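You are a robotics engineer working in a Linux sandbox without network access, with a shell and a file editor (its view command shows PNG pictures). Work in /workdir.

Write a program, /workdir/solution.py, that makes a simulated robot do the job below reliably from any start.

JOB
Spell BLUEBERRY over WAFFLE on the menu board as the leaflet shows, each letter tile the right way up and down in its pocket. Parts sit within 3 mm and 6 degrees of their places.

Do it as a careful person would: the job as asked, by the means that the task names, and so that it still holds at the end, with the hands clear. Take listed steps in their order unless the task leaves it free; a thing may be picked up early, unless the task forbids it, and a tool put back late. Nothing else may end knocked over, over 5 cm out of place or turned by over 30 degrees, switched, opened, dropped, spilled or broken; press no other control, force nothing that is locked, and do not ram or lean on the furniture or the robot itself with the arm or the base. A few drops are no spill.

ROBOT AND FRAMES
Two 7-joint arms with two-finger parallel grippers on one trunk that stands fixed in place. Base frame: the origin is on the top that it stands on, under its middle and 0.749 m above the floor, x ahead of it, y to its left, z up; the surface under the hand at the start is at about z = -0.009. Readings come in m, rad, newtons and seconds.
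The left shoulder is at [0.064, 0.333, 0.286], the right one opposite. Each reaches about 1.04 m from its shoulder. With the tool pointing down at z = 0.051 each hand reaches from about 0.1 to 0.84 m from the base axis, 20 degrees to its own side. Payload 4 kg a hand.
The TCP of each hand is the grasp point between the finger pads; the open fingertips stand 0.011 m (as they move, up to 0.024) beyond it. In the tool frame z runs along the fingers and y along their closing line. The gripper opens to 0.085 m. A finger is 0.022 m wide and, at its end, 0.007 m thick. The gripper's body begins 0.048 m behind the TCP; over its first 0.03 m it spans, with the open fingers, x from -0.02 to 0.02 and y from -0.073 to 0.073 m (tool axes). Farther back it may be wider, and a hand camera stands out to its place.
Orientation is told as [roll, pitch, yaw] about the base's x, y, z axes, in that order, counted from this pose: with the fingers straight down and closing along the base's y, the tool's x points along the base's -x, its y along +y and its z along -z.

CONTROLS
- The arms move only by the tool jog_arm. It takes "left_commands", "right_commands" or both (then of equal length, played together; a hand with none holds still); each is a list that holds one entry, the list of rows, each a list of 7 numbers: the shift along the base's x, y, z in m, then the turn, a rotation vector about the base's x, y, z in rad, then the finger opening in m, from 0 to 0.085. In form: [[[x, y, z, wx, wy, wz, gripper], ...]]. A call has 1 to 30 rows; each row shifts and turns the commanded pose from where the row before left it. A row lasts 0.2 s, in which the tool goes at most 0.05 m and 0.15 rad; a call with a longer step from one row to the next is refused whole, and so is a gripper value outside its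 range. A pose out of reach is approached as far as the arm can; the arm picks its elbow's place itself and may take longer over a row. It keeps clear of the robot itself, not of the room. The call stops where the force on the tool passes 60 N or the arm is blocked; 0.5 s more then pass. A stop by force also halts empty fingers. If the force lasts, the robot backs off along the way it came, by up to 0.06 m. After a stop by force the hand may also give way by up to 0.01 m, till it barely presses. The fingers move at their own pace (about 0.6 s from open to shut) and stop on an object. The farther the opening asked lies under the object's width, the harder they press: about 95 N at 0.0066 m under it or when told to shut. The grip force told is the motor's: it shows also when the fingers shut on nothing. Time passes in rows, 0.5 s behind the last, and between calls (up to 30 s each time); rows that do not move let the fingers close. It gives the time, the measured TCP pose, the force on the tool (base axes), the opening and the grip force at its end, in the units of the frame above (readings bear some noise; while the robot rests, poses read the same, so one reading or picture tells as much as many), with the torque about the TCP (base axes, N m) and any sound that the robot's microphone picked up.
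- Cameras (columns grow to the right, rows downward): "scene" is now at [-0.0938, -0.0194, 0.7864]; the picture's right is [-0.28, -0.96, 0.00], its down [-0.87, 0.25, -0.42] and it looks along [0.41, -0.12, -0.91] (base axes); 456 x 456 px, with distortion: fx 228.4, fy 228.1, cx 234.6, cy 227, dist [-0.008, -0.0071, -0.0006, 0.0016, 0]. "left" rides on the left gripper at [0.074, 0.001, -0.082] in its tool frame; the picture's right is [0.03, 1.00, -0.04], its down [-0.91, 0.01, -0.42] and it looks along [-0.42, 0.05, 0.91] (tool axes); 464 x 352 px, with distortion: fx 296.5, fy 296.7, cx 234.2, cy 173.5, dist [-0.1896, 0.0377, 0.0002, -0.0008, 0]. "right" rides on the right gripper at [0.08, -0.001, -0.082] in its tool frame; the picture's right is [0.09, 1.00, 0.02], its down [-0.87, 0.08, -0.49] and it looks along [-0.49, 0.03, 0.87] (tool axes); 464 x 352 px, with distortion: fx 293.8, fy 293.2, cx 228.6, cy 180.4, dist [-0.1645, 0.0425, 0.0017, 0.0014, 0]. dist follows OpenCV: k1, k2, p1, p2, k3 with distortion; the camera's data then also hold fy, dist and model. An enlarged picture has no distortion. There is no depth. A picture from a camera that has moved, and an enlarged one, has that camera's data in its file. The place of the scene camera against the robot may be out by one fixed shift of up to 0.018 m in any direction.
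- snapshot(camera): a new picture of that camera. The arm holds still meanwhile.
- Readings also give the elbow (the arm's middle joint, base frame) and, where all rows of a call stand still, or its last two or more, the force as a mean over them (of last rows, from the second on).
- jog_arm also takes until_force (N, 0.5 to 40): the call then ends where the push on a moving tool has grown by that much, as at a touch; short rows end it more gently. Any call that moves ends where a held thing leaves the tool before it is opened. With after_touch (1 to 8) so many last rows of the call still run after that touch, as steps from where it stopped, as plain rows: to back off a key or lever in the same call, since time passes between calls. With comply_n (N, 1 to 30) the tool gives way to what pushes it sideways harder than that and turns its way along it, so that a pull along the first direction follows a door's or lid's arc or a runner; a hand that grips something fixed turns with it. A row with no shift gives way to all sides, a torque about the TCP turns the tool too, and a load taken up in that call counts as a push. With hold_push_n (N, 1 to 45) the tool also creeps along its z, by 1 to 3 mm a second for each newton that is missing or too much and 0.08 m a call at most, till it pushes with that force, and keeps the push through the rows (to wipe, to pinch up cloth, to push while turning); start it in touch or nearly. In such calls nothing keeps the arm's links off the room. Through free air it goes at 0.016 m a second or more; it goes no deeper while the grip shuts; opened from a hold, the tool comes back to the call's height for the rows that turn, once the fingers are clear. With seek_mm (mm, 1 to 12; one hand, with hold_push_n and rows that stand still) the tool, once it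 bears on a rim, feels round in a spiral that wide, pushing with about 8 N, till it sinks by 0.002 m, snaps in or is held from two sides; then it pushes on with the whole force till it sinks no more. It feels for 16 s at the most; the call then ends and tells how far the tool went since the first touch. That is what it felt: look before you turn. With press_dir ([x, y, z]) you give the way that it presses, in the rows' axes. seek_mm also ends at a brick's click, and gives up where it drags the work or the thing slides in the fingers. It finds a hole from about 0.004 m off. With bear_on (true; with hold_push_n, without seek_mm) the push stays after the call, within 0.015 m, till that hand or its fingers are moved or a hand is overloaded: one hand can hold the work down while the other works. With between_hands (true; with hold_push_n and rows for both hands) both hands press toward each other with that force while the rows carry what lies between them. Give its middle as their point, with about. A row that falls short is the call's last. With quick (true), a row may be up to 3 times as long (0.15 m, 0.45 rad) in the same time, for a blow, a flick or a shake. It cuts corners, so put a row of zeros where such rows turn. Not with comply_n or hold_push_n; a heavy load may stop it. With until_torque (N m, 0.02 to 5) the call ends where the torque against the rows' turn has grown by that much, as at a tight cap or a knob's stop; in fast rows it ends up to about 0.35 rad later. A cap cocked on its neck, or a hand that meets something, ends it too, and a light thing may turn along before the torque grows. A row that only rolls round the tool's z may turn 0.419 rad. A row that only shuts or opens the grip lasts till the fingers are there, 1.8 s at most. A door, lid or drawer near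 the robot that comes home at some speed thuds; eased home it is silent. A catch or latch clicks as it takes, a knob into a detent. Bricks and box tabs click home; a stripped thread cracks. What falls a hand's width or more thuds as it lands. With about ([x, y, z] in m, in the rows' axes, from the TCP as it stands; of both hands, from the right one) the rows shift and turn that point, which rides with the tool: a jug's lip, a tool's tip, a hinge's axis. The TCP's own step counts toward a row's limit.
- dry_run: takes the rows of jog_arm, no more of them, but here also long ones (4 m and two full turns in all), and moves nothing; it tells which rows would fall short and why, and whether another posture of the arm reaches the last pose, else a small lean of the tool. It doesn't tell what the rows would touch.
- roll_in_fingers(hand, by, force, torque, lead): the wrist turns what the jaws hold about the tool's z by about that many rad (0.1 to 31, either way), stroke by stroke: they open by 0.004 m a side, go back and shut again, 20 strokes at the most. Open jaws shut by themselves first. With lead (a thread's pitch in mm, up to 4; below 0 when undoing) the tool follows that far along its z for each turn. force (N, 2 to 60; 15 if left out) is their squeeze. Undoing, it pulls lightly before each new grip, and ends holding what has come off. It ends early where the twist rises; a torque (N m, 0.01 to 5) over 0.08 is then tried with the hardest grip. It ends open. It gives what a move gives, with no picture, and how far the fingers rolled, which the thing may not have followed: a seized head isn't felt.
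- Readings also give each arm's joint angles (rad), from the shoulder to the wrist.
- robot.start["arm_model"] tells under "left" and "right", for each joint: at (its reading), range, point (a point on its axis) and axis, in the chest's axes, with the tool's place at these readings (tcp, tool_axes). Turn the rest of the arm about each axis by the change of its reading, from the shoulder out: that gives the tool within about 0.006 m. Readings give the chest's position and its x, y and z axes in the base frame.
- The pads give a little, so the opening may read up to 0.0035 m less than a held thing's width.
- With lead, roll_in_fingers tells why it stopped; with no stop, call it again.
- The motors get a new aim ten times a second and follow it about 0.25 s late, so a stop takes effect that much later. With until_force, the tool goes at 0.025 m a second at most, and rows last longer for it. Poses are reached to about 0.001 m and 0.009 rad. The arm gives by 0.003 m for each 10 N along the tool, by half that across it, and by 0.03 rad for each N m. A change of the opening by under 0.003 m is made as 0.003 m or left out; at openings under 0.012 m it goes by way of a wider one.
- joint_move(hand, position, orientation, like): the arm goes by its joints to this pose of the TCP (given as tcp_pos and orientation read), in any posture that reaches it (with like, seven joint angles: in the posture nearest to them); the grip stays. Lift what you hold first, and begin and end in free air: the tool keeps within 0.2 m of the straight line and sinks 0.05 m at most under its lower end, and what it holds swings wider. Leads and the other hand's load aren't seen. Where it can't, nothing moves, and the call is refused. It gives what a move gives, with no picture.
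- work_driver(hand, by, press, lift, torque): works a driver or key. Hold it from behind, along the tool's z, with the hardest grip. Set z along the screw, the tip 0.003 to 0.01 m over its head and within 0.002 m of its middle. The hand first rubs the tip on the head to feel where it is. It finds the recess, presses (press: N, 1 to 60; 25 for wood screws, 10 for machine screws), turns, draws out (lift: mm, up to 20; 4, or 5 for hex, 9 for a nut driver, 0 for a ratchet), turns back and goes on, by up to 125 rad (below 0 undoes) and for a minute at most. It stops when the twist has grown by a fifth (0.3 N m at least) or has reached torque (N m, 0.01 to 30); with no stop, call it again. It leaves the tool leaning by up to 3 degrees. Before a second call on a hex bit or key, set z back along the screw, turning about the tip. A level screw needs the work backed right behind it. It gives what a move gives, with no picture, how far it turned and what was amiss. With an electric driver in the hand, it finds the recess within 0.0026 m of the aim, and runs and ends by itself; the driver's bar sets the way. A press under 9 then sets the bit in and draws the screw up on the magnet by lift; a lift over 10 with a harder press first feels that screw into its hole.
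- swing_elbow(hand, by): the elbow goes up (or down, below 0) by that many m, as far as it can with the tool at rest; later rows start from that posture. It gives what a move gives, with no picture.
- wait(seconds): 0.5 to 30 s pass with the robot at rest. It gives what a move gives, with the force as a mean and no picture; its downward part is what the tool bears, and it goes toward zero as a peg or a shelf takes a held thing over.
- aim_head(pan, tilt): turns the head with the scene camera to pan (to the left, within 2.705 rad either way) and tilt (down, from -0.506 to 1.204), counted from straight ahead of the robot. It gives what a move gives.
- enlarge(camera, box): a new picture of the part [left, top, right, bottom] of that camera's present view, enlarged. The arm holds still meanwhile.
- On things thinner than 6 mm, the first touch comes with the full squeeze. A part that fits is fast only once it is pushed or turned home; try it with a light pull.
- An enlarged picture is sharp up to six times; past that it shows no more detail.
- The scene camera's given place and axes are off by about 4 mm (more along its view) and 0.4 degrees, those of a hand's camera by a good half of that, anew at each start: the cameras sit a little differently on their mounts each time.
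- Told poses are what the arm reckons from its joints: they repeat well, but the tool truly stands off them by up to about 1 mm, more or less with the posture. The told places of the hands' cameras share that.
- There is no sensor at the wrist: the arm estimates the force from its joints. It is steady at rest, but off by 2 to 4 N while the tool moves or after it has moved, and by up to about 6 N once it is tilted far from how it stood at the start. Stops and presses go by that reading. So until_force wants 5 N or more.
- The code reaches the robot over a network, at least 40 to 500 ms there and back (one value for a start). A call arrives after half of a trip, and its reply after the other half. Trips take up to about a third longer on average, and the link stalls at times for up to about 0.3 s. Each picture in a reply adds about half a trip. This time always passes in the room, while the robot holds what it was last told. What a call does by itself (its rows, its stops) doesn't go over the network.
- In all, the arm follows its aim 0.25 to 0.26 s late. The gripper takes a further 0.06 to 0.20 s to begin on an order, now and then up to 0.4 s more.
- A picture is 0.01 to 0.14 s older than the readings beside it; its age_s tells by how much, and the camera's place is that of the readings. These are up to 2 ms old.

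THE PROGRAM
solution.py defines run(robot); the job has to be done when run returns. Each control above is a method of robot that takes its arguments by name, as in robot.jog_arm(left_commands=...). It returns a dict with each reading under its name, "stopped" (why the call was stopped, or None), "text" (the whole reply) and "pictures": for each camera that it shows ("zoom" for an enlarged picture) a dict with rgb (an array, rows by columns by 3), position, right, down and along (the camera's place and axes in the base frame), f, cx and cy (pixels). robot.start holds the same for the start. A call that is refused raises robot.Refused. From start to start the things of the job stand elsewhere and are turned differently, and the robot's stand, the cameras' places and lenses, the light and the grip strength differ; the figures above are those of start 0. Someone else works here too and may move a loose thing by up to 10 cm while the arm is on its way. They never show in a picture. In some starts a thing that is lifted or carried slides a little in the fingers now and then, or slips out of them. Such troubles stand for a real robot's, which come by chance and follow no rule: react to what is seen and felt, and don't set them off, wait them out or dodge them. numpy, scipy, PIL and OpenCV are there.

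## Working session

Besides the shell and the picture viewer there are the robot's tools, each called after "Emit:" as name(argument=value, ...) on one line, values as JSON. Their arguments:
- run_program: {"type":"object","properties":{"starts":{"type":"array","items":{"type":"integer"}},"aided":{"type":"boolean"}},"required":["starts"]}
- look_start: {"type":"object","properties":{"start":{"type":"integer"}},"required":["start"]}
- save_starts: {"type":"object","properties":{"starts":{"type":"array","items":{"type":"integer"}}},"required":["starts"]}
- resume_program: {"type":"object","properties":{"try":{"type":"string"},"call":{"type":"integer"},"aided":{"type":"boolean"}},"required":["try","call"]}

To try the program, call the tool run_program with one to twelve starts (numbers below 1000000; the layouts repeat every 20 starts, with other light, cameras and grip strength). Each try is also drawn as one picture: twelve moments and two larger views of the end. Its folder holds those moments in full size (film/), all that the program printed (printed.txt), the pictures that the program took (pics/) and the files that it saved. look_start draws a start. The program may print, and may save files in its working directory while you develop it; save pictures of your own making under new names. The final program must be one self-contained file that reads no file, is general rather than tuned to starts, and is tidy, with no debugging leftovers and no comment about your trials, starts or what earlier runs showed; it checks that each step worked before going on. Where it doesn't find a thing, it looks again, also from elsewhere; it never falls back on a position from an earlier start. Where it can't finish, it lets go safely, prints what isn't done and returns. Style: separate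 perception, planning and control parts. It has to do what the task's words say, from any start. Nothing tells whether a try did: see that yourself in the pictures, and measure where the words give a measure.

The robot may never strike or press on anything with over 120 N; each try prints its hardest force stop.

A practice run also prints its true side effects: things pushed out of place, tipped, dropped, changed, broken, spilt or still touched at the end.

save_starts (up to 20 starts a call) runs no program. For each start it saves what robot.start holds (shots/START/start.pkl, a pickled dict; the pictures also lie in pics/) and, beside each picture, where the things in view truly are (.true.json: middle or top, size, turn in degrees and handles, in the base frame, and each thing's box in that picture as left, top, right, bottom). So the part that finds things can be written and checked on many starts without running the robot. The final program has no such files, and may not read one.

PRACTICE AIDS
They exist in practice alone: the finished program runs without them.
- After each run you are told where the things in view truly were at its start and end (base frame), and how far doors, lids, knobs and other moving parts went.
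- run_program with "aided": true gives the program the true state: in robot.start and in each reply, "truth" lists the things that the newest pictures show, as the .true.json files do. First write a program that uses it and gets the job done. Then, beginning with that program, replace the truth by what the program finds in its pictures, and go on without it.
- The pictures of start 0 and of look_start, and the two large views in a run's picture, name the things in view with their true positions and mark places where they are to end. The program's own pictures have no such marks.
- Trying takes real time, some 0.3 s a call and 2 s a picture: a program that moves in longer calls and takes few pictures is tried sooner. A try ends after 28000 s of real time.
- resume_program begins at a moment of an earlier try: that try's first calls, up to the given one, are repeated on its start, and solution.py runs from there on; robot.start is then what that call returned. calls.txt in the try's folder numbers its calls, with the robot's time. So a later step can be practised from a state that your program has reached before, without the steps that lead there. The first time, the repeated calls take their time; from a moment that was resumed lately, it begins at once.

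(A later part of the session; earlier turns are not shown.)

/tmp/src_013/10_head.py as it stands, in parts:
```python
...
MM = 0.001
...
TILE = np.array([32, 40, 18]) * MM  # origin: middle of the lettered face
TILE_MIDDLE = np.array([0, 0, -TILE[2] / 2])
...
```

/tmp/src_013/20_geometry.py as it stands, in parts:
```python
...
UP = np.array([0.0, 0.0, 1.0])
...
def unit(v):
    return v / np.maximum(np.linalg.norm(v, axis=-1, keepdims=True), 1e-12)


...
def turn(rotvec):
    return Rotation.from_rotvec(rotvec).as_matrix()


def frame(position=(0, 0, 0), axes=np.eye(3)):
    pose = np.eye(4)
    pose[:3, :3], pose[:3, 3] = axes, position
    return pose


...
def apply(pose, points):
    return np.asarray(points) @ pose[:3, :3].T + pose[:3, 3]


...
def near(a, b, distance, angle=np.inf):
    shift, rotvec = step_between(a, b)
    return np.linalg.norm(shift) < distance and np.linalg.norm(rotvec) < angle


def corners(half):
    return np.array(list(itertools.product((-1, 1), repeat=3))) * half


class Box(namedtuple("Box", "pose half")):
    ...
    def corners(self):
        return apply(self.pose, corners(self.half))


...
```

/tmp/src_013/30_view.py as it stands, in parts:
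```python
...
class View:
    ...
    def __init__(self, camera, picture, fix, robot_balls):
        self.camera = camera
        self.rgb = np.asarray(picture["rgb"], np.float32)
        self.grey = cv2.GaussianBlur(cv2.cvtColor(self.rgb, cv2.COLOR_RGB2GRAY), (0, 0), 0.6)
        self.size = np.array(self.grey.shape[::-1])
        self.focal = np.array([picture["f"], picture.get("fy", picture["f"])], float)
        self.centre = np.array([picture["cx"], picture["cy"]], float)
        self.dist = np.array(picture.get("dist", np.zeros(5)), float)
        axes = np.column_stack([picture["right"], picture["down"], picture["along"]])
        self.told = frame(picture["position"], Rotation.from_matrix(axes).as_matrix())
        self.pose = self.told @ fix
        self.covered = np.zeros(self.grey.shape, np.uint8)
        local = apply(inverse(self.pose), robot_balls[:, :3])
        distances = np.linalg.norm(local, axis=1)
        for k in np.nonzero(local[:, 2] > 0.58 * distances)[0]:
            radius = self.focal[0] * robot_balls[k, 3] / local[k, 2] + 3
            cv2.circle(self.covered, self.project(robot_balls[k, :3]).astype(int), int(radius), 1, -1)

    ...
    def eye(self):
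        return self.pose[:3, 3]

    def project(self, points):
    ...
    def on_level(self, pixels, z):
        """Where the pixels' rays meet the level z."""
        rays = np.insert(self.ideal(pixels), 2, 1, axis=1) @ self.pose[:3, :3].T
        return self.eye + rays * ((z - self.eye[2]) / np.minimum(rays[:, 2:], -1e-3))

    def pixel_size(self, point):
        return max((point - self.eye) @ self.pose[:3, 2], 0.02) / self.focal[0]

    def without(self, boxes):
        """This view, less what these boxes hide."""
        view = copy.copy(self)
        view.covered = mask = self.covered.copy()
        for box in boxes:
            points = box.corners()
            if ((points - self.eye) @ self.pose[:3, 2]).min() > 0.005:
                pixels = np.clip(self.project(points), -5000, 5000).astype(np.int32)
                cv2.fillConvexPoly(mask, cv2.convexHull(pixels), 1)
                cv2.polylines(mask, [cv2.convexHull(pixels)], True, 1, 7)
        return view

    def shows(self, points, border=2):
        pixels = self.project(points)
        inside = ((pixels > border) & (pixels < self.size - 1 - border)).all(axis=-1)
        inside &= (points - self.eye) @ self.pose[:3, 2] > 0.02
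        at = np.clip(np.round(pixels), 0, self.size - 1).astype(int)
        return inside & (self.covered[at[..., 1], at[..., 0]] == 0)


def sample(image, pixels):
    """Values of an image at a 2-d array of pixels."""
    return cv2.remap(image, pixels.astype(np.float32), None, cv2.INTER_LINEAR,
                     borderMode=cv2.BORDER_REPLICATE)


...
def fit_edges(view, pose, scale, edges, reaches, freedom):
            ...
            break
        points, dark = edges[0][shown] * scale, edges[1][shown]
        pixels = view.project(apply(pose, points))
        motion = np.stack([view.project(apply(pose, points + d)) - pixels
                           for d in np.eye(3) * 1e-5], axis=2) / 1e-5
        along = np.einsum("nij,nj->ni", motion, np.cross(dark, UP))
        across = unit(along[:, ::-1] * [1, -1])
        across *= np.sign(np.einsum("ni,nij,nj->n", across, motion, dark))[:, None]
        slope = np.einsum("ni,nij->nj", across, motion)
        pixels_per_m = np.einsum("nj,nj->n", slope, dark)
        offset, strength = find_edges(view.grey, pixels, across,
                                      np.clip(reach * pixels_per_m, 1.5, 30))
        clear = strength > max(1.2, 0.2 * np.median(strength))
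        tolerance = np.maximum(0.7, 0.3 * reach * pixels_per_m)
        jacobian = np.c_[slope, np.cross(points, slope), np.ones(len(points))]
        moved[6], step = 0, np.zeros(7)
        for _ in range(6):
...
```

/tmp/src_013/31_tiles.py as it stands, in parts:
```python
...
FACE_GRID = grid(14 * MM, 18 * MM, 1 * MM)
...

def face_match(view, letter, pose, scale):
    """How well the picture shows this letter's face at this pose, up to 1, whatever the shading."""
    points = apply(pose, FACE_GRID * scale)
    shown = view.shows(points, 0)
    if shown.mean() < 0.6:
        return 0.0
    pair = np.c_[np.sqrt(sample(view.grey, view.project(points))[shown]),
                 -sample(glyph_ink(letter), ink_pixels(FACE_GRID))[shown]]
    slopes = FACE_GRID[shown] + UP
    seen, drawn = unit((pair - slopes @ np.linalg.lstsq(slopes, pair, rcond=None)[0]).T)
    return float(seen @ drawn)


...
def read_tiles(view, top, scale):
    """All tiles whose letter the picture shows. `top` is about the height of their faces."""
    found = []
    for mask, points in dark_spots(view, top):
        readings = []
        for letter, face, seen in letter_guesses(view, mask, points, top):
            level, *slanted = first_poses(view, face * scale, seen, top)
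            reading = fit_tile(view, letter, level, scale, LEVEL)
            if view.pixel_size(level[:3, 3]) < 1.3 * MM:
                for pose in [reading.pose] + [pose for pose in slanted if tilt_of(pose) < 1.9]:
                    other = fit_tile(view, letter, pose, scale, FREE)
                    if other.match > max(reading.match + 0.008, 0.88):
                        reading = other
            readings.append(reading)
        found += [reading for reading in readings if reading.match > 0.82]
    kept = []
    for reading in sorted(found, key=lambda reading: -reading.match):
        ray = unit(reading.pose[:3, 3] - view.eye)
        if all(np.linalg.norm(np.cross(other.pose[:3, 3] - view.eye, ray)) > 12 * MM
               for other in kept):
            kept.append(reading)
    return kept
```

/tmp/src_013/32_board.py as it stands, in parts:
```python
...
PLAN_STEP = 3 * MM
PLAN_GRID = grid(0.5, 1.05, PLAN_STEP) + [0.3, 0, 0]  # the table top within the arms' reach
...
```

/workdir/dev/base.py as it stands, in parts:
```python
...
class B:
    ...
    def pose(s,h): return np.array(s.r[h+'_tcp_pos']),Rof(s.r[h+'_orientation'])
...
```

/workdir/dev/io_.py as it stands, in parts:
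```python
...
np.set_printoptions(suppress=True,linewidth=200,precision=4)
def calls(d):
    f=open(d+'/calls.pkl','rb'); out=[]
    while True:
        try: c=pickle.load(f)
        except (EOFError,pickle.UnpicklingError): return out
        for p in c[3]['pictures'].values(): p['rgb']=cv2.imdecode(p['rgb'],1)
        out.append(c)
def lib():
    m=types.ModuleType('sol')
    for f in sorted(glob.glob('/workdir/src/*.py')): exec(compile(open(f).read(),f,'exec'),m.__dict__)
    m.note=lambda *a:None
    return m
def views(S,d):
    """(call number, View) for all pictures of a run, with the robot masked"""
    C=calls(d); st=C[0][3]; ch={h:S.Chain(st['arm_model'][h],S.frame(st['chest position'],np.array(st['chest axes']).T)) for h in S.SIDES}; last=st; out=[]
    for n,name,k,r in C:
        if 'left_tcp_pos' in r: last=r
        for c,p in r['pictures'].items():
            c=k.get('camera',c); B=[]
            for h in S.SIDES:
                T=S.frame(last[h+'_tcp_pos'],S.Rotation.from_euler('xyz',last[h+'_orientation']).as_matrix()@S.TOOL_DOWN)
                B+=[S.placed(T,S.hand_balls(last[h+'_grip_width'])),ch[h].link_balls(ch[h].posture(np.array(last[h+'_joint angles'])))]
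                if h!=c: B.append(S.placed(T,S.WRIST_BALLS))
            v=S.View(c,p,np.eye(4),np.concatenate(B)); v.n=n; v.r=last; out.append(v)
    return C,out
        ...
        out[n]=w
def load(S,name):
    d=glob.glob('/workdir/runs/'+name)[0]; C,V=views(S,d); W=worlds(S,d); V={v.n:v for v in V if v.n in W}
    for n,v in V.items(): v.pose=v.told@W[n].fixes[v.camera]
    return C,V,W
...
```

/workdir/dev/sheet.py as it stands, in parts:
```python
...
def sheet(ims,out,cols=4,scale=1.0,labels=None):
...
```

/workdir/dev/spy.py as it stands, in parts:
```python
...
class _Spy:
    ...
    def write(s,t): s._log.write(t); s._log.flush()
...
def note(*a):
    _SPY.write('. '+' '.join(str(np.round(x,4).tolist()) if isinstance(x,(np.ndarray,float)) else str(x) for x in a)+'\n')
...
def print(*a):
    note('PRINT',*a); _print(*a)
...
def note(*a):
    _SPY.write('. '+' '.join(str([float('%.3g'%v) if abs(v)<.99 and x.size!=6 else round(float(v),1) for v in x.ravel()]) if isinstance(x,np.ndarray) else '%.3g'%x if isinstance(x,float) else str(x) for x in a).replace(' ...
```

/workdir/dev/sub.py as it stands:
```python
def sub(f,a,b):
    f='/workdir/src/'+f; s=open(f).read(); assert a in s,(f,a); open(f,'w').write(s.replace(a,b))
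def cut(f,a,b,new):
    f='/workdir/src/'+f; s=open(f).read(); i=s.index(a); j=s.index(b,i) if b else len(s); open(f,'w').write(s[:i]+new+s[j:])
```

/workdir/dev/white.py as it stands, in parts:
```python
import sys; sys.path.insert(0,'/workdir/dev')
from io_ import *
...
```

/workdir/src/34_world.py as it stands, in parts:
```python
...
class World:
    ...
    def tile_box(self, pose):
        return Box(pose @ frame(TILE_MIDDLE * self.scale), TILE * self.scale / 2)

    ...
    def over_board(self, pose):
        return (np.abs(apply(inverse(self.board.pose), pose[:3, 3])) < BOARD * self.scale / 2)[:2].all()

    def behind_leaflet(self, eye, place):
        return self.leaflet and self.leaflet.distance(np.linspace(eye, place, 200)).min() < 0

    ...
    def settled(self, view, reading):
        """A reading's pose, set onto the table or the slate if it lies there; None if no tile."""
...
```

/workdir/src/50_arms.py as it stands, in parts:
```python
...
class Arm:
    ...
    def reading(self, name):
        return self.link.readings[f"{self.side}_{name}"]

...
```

View /workdir/my/a.png

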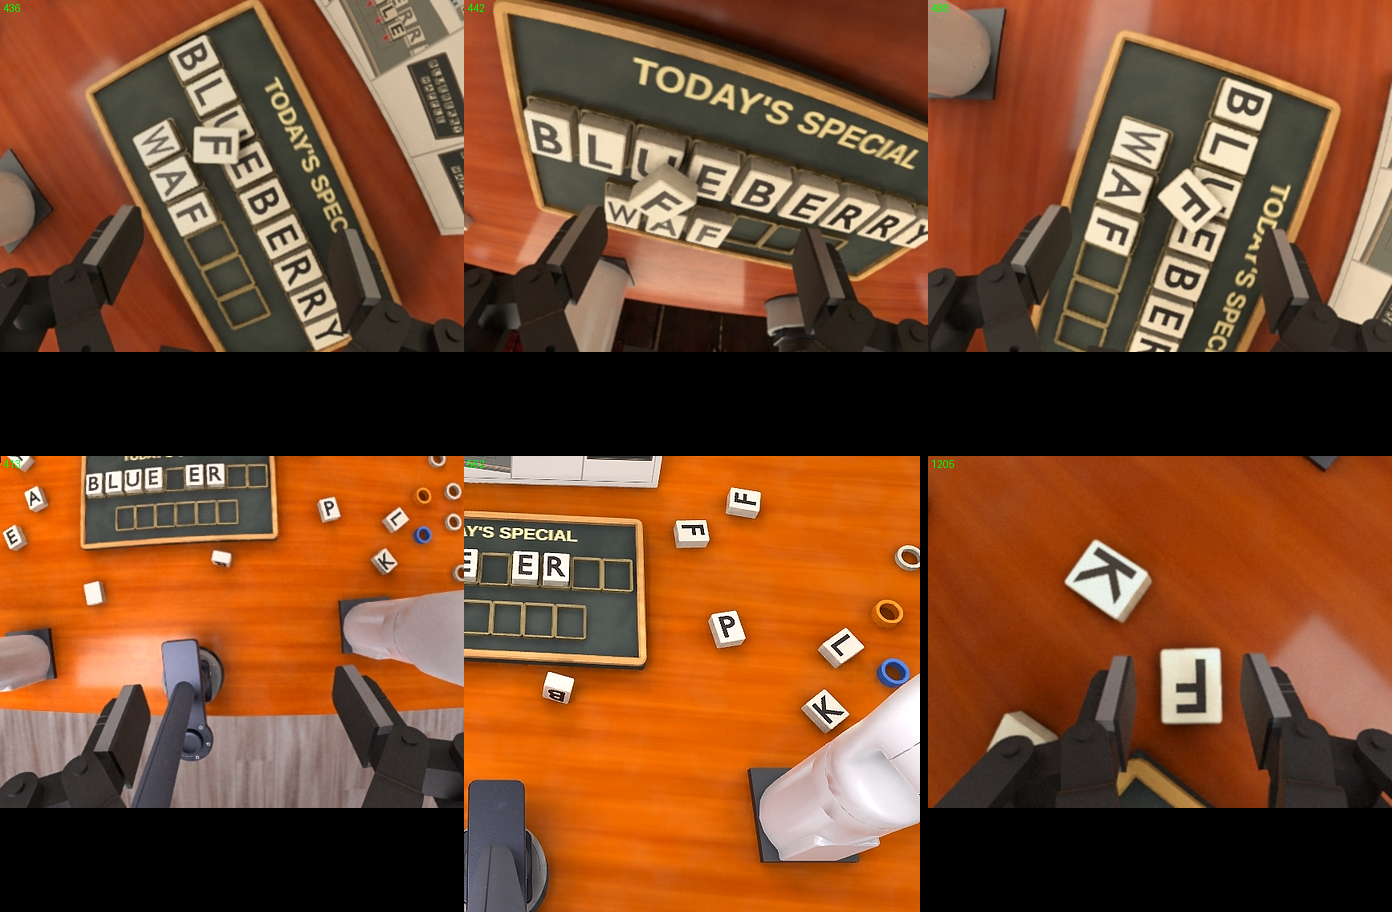

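```bash
cd /workdir && cat > src/31b_blanks.py <<'E'
# =============================================================================
# Perception: tiles by their outline
# =============================================================================
# Here a tile's pose is that of its middle.

BLANK = "?"  # stands for the letter of a tile that lies on another face
RESTS = [turn(np.pi * np.array(half_turns)) for half_turns in (
    (0, 0, 0), (0.5, 0, 0), (0, 0.5, 0), (1, 0, 0), (-0.5, 0, 0), (0, -0.5, 0))]  # on each face


@lru_cache(None)
def tile_edges():
    """Points on a tile's twelve edges, and the normals of the two faces that meet at each."""
    normals = np.r_[np.eye(3), -np.eye(3)]
    return np.swapaxes([((a + b + share * np.cross(a, b)) * (TILE / 2 - 0.4 * MM), a, b)
                        for a, b in itertools.combinations(normals, 2) if a @ b == 0
                        for share in np.linspace(-0.75, 0.75, 4)], 0, 1)


def outline_match(views, poses, scale, width):
    """For each pose: how much of a tile's outline there is paler inside than outside, up to 1."""
    points, first, second = tile_edges()
    pairs = points * scale + np.multiply.outer((-width, width), unit(first + second))
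    pairs = points_of(poses, pairs[0]), points_of(poses, pairs[1])
    met, length = 0, 1
    for view in views:
        rays = np.einsum("ni,nij->nj", view.eye - poses[:, :3, 3], poses[:, :3, :3])[:, None] - points
        outline = ((rays * first).sum(axis=2) > 0) != ((rays * second).sum(axis=2) > 0)
        shown = outline & view.shows(pairs[1])
        inside, outside = (sample(view.pale, view.project(side)) for side in pairs)
        met += (np.tanh(4 * (inside - outside)) * shown).sum(axis=1)
        length += 0.7 * shown.sum(axis=1) + 0.3 * outline.sum(axis=1)
    return met / length


def points_of(poses, points):
    return points @ np.swapaxes(poses[:, :3, :3], 1, 2) + poses[:, None, :3, 3]


def pale_spots(view, level):
    """Places of this level where the picture shows a pale patch of about a tile's size."""
    points = PLAN_GRID + level * UP
    plan = np.exp(sample(view.pale, view.project(points)))
    shown = view.shows(points)
    wide, wider = (cv2.morphologyEx(plan * mask, cv2.MORPH_OPEN, cv2.getStructuringElement(cv2.MORPH_ELLIPSE, (size, size)))
                   for mask, size in ((shown, 5), (1, 21)))
    excess, spots = cv2.GaussianBlur(np.maximum(wide - 1.5 * wider, 0), (0, 0), 3), []
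    while excess.max() > 15:
        spots.append(points.reshape(-1, 3)[excess.argmax()])
        excess[np.linalg.norm(points - spots[-1], axis=2) < 0.04] = 0
    return spots


def fit_outline(views, place, levels, scale):
    """The match and pose of the tile that the first view shows at `place`, lying on any level."""
    generator = np.random.default_rng(0)
    pixel = views[0].project(place)
    poses = np.array([frame(views[0].on_level(pixel, level + 0.75 * height)[0] - height / 4 * UP, turn(UP * yaw) @ rest)
                      for level in levels for rest in RESTS[:3] for height in [np.abs(rest[2]) @ TILE * scale]
                      for yaw in np.arange(12) * np.pi / 12])
    for width, kept in zip(np.geomspace(5, 1.2, 14) * MM, np.geomspace(len(poses), 2, 14).astype(int)):
        tries = np.repeat(poses[:, None], 1500 // len(poses), axis=1)
        changes = generator.normal(0, width / 2, (*tries[:, 1:].shape[:2], 6))
        tries[:, 1:, :3, 3] += changes[..., :3]
        tries[:, 1:, :3, :3] = tries[:, 1:, :3, :3] @ turn(changes[..., 3:].reshape(-1, 3) / 0.02).reshape(len(poses), -1, 3, 3)
        scores = outline_match(views, tries.reshape(-1, 4, 4), scale, width).reshape(len(poses), -1)
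        order = np.argsort(-scores.max(axis=1))[:kept]
        poses = tries[order, scores.argmax(axis=1)[order]]
    return scores.max(), poses[0]


E
python3 - <<'E'
import sys; sys.path.insert(0,'/workdir/dev')
from sub import *
sub('30_view.py','''        self.size = np''','''        self.pale = np.log(cv2.GaussianBlur(self.rgb.min(axis=2), (0, 0), 0.6) + 30)
        self.size = np''')
E
ls src; cat > dev/blank1.py <<'E'
import sys,time; sys.path.insert(0,'/workdir/dev')
from io_ import *
from sheet import sheet
S=lib(); ims=[]
def draw(v,M,scale):
    im=cv2.resize(v.rgb.astype(np.uint8),None,fx=3,fy=3,interpolation=cv2.INTER_CUBIC); c=(v.project(S.apply(M,S.corners(S.TILE*scale/2)))*3+1).astype(int)
    for i in range(8):
        for b in (1,2,4):
            if not i&b: cv2.line(im,c[i],c[i|b],(0,255,0),1)
    return cv2.getRectSubPix(im,(280,280),tuple(c.mean(0)))
for name,a,b in (('016_start127',246,263),('016_start127',360,395),('016_start129',497,530),('016_start131',341,372)):
    C,V,W=load(S,name); w=W[min(n for n in W if n>=a)]; vs=[v.without(w.tile_box(t.pose) for t in w.tiles) for n,v in V.items() if a<=n<=b and v.camera!='scene']
    print(name,len(vs))
    for k in (0,1):
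      for p in S.pale_spots(vs[k],w.level(0.03)):
        if w.behind_leaflet(vs[k].eye,p): continue
        t=time.time(); s1,_=S.fit_outline([vs[k]],p,[w.table,w.level(0.016),w.level(0.034)],w.scale); t1=time.time()-t
        s,M=S.fit_outline(vs[k:]+vs[:k],p,[w.table,w.level(0.016),w.level(0.034)],w.scale)
        print(' ',k,p,'%.2f %.2f'%(s1,s),M[:3,3],M[2,:3],'%.1f %.1f'%(t1,time.time()-t))
        if s>0.4:
            T=[x for c in C[a:b] for x in c[3].get('truth',[]) if 'middle' in x and np.linalg.norm(x['middle']-M[:3,3])<0.02]; print('    ',T[:1])
            if k==0: ims+=[draw(v,M,w.scale) for v in (vs*2)[:5]]
sheet(ims,'/workdir/my/a.png',5,1,['']*len(ims))
E
python3 dev/blank1.py
```

```text
10_head.py
20_geometry.py
25_robot.py
30_view.py
31_tiles.py
31b_blanks.py
32_board.py
33_calibrate.py
34_world.py
40_routes.py
41_moves.py
50_arms.py
51_pilot.py
52_scout.py
53_handler.py
Still running in the background as job /tmp/bash_jobs.1000/a46ec43f3042 (pid 5056).
```

```bash
cd /workdir && python3 - <<'E'
s=open('dev/io_.py').read()
s=s.replace("def calls(d):","def calls(d,lo=0,hi=1e9):").replace("        for p in c[3]['pictures'].values(): p['rgb']","        if not lo<=c[0]<=hi: c[3]['pictures']={}\n        for p in c[3]['pictures'].values(): p['rgb']")
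s=s.replace("def views(S,d):","def views(S,d,*span):").replace("C=calls(d); st","C=calls(d,*span); st").replace("def load(S,name):","def load(S,name,*span):").replace("views(S,d); W","views(S,d,*span); W")
open('dev/io_.py','w').write(s)
E
sed -i 's/load(S,name)/load(S,name,a,b)/' dev/blank1.py; mv src/33_calibrate.py src/34_calibrate.py; mv src/34_world.py src/35_world.py; mv src/32_board.py src/33_board.py; mv src/31b_blanks.py src/32_blanks.py; timeout 500 python3 dev/blank1.py
```

```text
016_start127 6
  0 [ 0.204  -0.072   0.0196] 0.96 0.99 [ 0.2058 -0.0701  0.0099] [0.0361 0.9993 0.0026] 0.2 1.3
     []
  0 [0.216  0.099  0.0196] 0.51 0.26 [0.2183 0.0865 0.0571] [-0.287   0.8579 -0.4262] 0.2 1.2
  0 [0.222  0.048  0.0196] 0.44 0.17 [0.2152 0.0405 0.0362] [-0.4073  0.6175 -0.6729] 0.2 1.3
  0 [0.198  0.135  0.0196] 0.47 0.24 [0.2153 0.0979 0.0481] [-0.7691  0.6198 -0.1562] 0.2 1.3
  1 [ 0.204  -0.072   0.0196] 0.95 0.99 [ 0.2057 -0.0701  0.0102] [0.041  0.9991 0.0089] 0.2 1.2
     []
016_start127 10
  0 [0.177  0.171  0.0196] 0.94 0.77 [ 0.1701  0.1757 -0.0005] [-0.0268  0.0779  0.9966] 0.2 2.1
     []
  0 [0.255  0.234  0.0196] 0.51 0.17 [0.2641 0.2252 0.0452] [0.2145 0.763  0.6098] 0.2 2.1
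  0 [0.237  0.129  0.0196] 0.45 0.23 [0.2501 0.1226 0.0294] [0.1584 0.9728 0.1689] 0.2 2.0
  0 [0.246  0.168  0.0196] 0.48 0.23 [0.2572 0.1618 0.0301] [ 0.2696  0.9526 -0.1407] 0.2 2.0
  0 [0.228  0.09   0.0196] 0.51 0.20 [0.2352 0.0905 0.0164] [-0.9377 -0.3475  0.006 ] 0.2 2.0
  0 [0.273  0.198  0.0196] 0.46 0.35 [ 0.2754  0.1781 -0.0034] [-0.193   0.9312 -0.3093] 0.2 1.9
  1 [0.174  0.171  0.0196] 0.94 0.77 [ 0.1699  0.1758 -0.0006] [-0.0352  0.0789  0.9963] 0.2 2.0
     []
  1 [ 0.516  -0.051   0.0196] 0.71 0.35 [ 0.5142 -0.035   0.0228] [-0.2     0.9491 -0.2434] 0.2 2.0
  1 [0.501  0.024  0.0196] 0.64 0.39 [0.5148 0.025  0.0019] [0.443  0.1219 0.8882] 0.2 1.8
  1 [0.237  0.111  0.0196] 0.51 0.24 [0.2429 0.1094 0.008 ] [-0.5654  0.0156  0.8247] 0.2 1.9
  1 [0.228  0.15   0.0196] 0.43 0.21 [0.2379 0.1414 0.0147] [-0.893  -0.4407  0.0911] 0.2 1.8
  1 [0.51   0.063  0.0196] 0.70 0.35 [0.5145 0.0487 0.0017] [0.4371 0.4836 0.7583] 0.2 1.9
  1 [ 0.492  -0.018   0.0196] 0.47 0.31 [ 0.501  -0.0283  0.0246] [0.0467 0.9968 0.0641] 0.2 1.8
016_start129 10
  0 [ 0.267  -0.126   0.0243] 0.96 0.94 [ 0.267  -0.1279  0.0048] [-0.0356  0.0397  0.9986] 0.2 1.9
     []
  1 [ 0.267  -0.126   0.0243] 0.96 0.94 [ 0.2672 -0.1281  0.0051] [-0.0451  0.0253  0.9987] 0.2 1.8
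     []
  1 [0.036  0.03   0.0243] 0.70 0.29 [0.0412 0.0239 0.0219] [-0.3932  0.8947  0.2121] 0.2 1.9
016_start131 9
  0 [ 0.333  -0.051   0.0259] 0.89 0.64 [ 0.3325 -0.0547  0.0307] [-0.0014  0.9986  0.0524] 0.2 1.8
     []
  0 [0.243  0.054  0.0259] 0.55 0.24 [0.2522 0.0439 0.036 ] [-0.0971  0.9816 -0.1645] 0.2 1.9
  1 [ 0.333  -0.054   0.0259] 0.86 0.64 [ 0.3327 -0.0546  0.0304] [-0.0105  0.9992  0.0383] 0.2 1.7
     []
```

View /workdir/my/a.png

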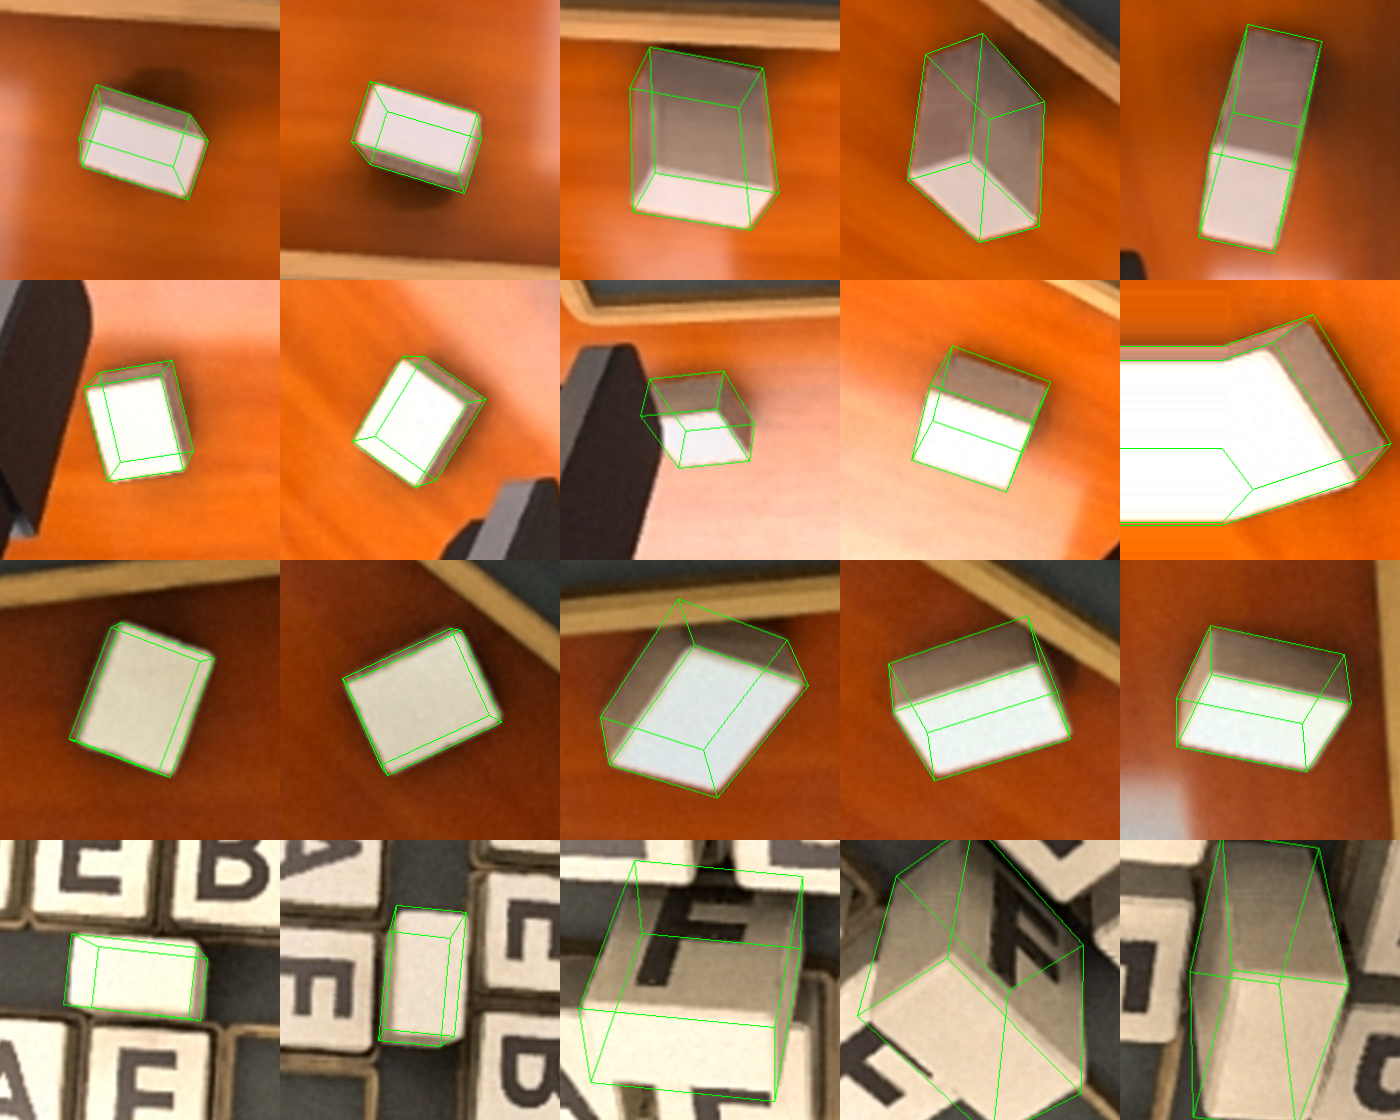

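```bash
cd /workdir && cat > /tmp/e.py <<'E'
import sys; sys.path.insert(0,'/workdir/dev')
from sub import *
open('/workdir/src/32_blanks.py','w').write('''# =============================================================================
# Perception: tiles by their outline
# =============================================================================

BLANK = "?"  # stands for the letter of a tile that lies on another face
RESTS = turn(np.pi * np.array([  # on its back, on an end, on a side, and the reverse of these
    (0, 0, 0), (0.5, 0, 0), (0, 0.5, 0), (1, 0, 0), (-0.5, 0, 0), (0, -0.5, 0)]))


def tile_height(axes):
    return np.abs(axes[2]) @ TILE


@lru_cache(None)
def tile_edges():
    """Points on a tile's edges, from its middle, and the normals of the two faces at each."""
    normals = np.r_[np.eye(3), -np.eye(3)]
    return np.swapaxes([((a + b + share * np.cross(a, b)) * (TILE / 2 - 0.4 * MM), a, b)
                        for a, b in itertools.combinations(normals, 2) if a @ b == 0
                        for share in np.linspace(-0.75, 0.75, 4)], 0, 1)


def outline_match(views, middles, scale, width):
    """For each pose of a tile's middle: how much paler its outline is inside than outside."""
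    points, first, second = tile_edges()
    axes, places = middles[:, :3, :3], middles[:, None, :3, 3]
    inner, outer = ((points * scale + out * unit(first + second)) @ axes.swapaxes(1, 2) + places
                    for out in (-width, width))
    met, length = 0, 1
    for view in views:
        rays = (view.eye - places) @ axes - points
        outline = ((rays * first).sum(axis=2) > 0) != ((rays * second).sum(axis=2) > 0)
        shown = outline & view.shows(outer)
        step = sample(view.pale, view.project(inner)) - sample(view.pale, view.project(outer))
        met += (np.tanh(4 * step) * shown).sum(axis=1)
        length += 0.7 * shown.sum(axis=1) + 0.3 * outline.sum(axis=1)
    return met / length


def pale_spots(view, level):
    """Places of this level where the picture shows a pale patch of about a tile's size."""
    def wider_than(width, image):
        disc = cv2.getStructuringElement(cv2.MORPH_ELLIPSE, (round(width / PLAN_STEP),) * 2)
        return cv2.morphologyEx(image, cv2.MORPH_OPEN, disc)

    points = PLAN_GRID + level * UP
    plan = np.exp(sample(view.pale, view.project(points)))
    excess = wider_than(15 * MM, plan * view.shows(points)) - 1.5 * wider_than(63 * MM, plan)
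    excess = cv2.GaussianBlur(np.maximum(excess, 0), (0, 0), 3)
    while excess.max() > 10:
        spot = points.reshape(-1, 3)[excess.argmax()]
        excess[np.linalg.norm(points - spot, axis=2) < 0.04] = 0
        yield spot


def fit_outline(views, place, levels, scale):
    """Match and middle of the tile that the first view shows at a place, by a narrowing search.

    The search starts from all ways in which a tile can rest on these levels.
    """
    generator, pixel = np.random.default_rng(0), views[0].project(place)
    middles = np.array([
        frame(views[0].on_level(pixel, level + tile_height(rest) * scale / 2), turn(UP * yaw) @ rest)
        for level in levels for rest in RESTS[:3] for yaw in np.arange(12) * np.pi / 12])
    for width, kept in np.geomspace((5 * MM, len(middles)), (1.2 * MM, 2), 14):
        tries = np.repeat(middles, 1500 // len(middles), axis=0)
        changes = generator.normal(0, width / 2, (len(tries), 6))
        changes[::len(tries) // len(middles)] = 0
        tries[:, :3, 3] += changes[:, :3]
        tries[:, :3, :3] = tries[:, :3, :3] @ turn(changes[:, 3:] / (20 * MM))
        scores = outline_match(views, tries, scale, width).reshape(len(middles), -1)
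        best = np.argsort(-scores.max(axis=1))[:round(kept)]
        middles = tries[best * scores.shape[1] + scores.argmax(axis=1)[best]]
    return scores.max(), middles[0]


def lettered_face(views, middle, scale):
    """The pose of the broad face that bears the letter: one that shows ink, else a hidden one."""
    def ink(pose):
        points, contrasts = apply(pose, FACE_GRID * 0.85 * scale), []
        for view in views:
            shown = view.shows(points)
            if unit(view.eye - pose[:3, 3]) @ pose[:3, 2] > 0.3 and shown.mean() > 0.35:
                shades = np.log1p(sample(view.grey, view.project(points))[shown])
                contrasts.append(unshaded(shades, shown).std())
        return np.median(contrasts) if contrasts else 0.16

    faces = [middle @ frame(axes=rest) @ frame(-TILE_MIDDLE * scale) for rest in RESTS[::3]]
    note("ink", *map(float, map(ink, faces)))
    return max(faces, key=ink)


''')
sub('31_tiles.py','''    slopes = FACE_GRID[shown] + UP
    seen, drawn = unit((pair - slopes @ np.linalg.lstsq(slopes, pair, rcond=None)[0]).T)
''','''    seen, drawn = unit(unshaded(pair, shown).T)
''')
sub('31_tiles.py','''def face_match''','''def unshaded(values, shown):
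    """Values at the shown points of FACE_GRID, less their mean and their slope over the face."""
    slopes = FACE_GRID[shown] + UP
    return values - slopes @ np.linalg.lstsq(slopes, values, rcond=None)[0]


def face_match''')
sub('30_view.py','''    def without(''','''    def apart(self, a, b):
        """How far the place a lies beside the line of sight to b."""
        return np.linalg.norm(np.cross(a - self.eye, unit(b - self.eye)))

    def without(''')
cut('31_tiles.py','        ray = unit(reading.pose','            kept.append(reading)','''        if all(view.apart(other.pose[:3, 3], reading.pose[:3, 3]) > 12 * MM for other in kept):
''')
E
python3 /tmp/e.py; cat > dev/outl.py <<'E'
import sys,time; sys.path.insert(0,'/workdir/dev')
from io_ import *
S=lib()
for name,a,b in [('016_start126',470,484),('016_start127',400,420),('016_start127',555,570)]+[(d.split('/')[-1],0,130) for d in sorted(glob.glob('/workdir/runs/01[23]*'))]:
    C,V,W=load(S,name,a,b); out=[]
    for n,v in V.items():
        w=W[n]
        if not w.board or (n>45 and n<400 and n%3): continue
        for r in S.read_tiles(v,w.level(0.026),w.scale):
            p=w.settled(v,r)
            if p is not None and not w.over_board(p):
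                px=v.pixel_size(p[:3,3]); o=S.outline_match([v],w.tile_box(p).pose[None],w.scale,0.002+px)[0]
                real=any(t.letter==r.letter and S.near(t.pose,p,0.03) and t.pixel<0.0012 for ww in list(W.values())[::5] for t in ww.tiles)
                out.append((round(o,2),n,r.letter,round(r.match,2),round(px*1e3,1),int(real)))
    out.sort(); print(name,len(out),' '.join('%s#%d%s/%s/%s%s'%(*o[:5],'' if o[5] else '!') for k,o in enumerate(out) if k<4 or not o[5] and o[3]<0.9),flush=True)
E
timeout 570 python3 dev/outl.py
```

```text
016_start126 9 0.19#483U/0.87/1.4! 0.78#474P/0.98/1.0 0.88#479L/0.98/1.3 0.94#480L/0.99/1.0
016_start127 20 0.43#407F/0.97/1.8 0.77#420Y/0.97/1.5 0.95#407F/0.97/1.8 0.95#413E/0.97/1.7
016_start127 28 0.11#562B/0.95/1.1 0.8#555P/0.97/1.5 0.87#560F/0.99/1.1 0.87#564T/0.99/1.3
012_start100 117 0.79#32E/0.97/1.1 0.8#17E/0.98/1.0 0.82#29U/0.93/1.3 0.82#44T/0.97/0.7
012_start101 149 -0.47#12Y/0.85/1.8! 0.52#41P/0.99/1.0 0.56#29E/0.98/1.6 0.74#29R/0.97/1.6
012_start104 87 -0.44#12Y/0.86/1.9! 0.22#27R/0.97/1.4! 0.41#30U/0.98/1.5 0.52#45Y/0.96/1.8
012_start114 63 -0.18#12Y/0.83/1.9! 0.14#12U/0.83/2.0! 0.47#28A/0.96/1.7 0.71#41E/0.96/1.7
012_start115 77 0.61#111B/0.99/0.6 0.66#33E/0.97/1.5 0.81#33B/0.98/1.5 0.82#12R/0.96/1.5
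012_start117 99 -0.42#11Y/0.82/2.0! 0.16#11U/0.87/2.0! 0.5#84W/0.98/0.9 0.53#37R/0.95/1.6
012_start118 163 0.1#11U/0.85/1.9! 0.51#45E/0.98/1.1 0.65#29F/0.97/1.7 0.73#60E/0.99/0.7
012_start119 169 -0.23#13Y/0.83/1.9! 0.13#60P/0.98/1.2 0.14#13U/0.84/1.9! 0.26#63E/0.99/1.0
013_start120 95 0.13#32E/0.98/0.9 0.41#123E/0.99/0.5 0.47#29U/0.98/1.1 0.47#35R/0.98/0.9
013_start126 137 0.58#51W/0.98/1.0 0.6#35F/0.96/1.8 0.71#35B/0.97/1.7 0.71#54L/0.97/1.1
013_start127 148 0.52#54F/0.98/1.1 0.58#54L/0.93/1.7! 0.66#24R/0.98/0.8 0.66#45E/0.99/0.7 0.96#10R/0.89/3.3! 0.96#12R/0.89/3.3!
013_start128 99 -0.42#12Y/0.84/1.8! 0.2#12U/0.84/1.9! 0.42#38B/0.98/0.7 0.65#38Y/0.98/0.9
013_start129 95 0.24#12U/0.84/1.9! 0.63#29B/0.99/0.7! 0.73#32F/0.99/0.9 0.75#32B/0.96/1.2!
013_start130 121 -0.54#12Y/0.85/2.0! 0.13#12U/0.86/2.0! 0.13#27F/0.99/1.0 0.33#24Y/0.99/0.8
013_start131 99 -0.31#11Y/0.83/1.9! 0.01#11U/0.86/2.0! 0.35#24E/0.97/1.2 0.42#27F/0.99/1.0
013_start132 105 0.53#111F/0.97/0.7 0.56#14U/0.98/1.2 0.58#15U/0.98/1.2 0.62#12U/0.96/1.7
013_start133 96 -0.67#12Y/0.83/2.0! -0.08#12U/0.86/2.0! 0.21#29R/0.97/1.7 0.63#29F/0.82/1.7
013_start136 185 -0.21#11Y/0.82/1.9! 0.49#69P/0.98/1.2 0.68#57F/0.99/0.7 0.69#69Y/0.97/1.2
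```

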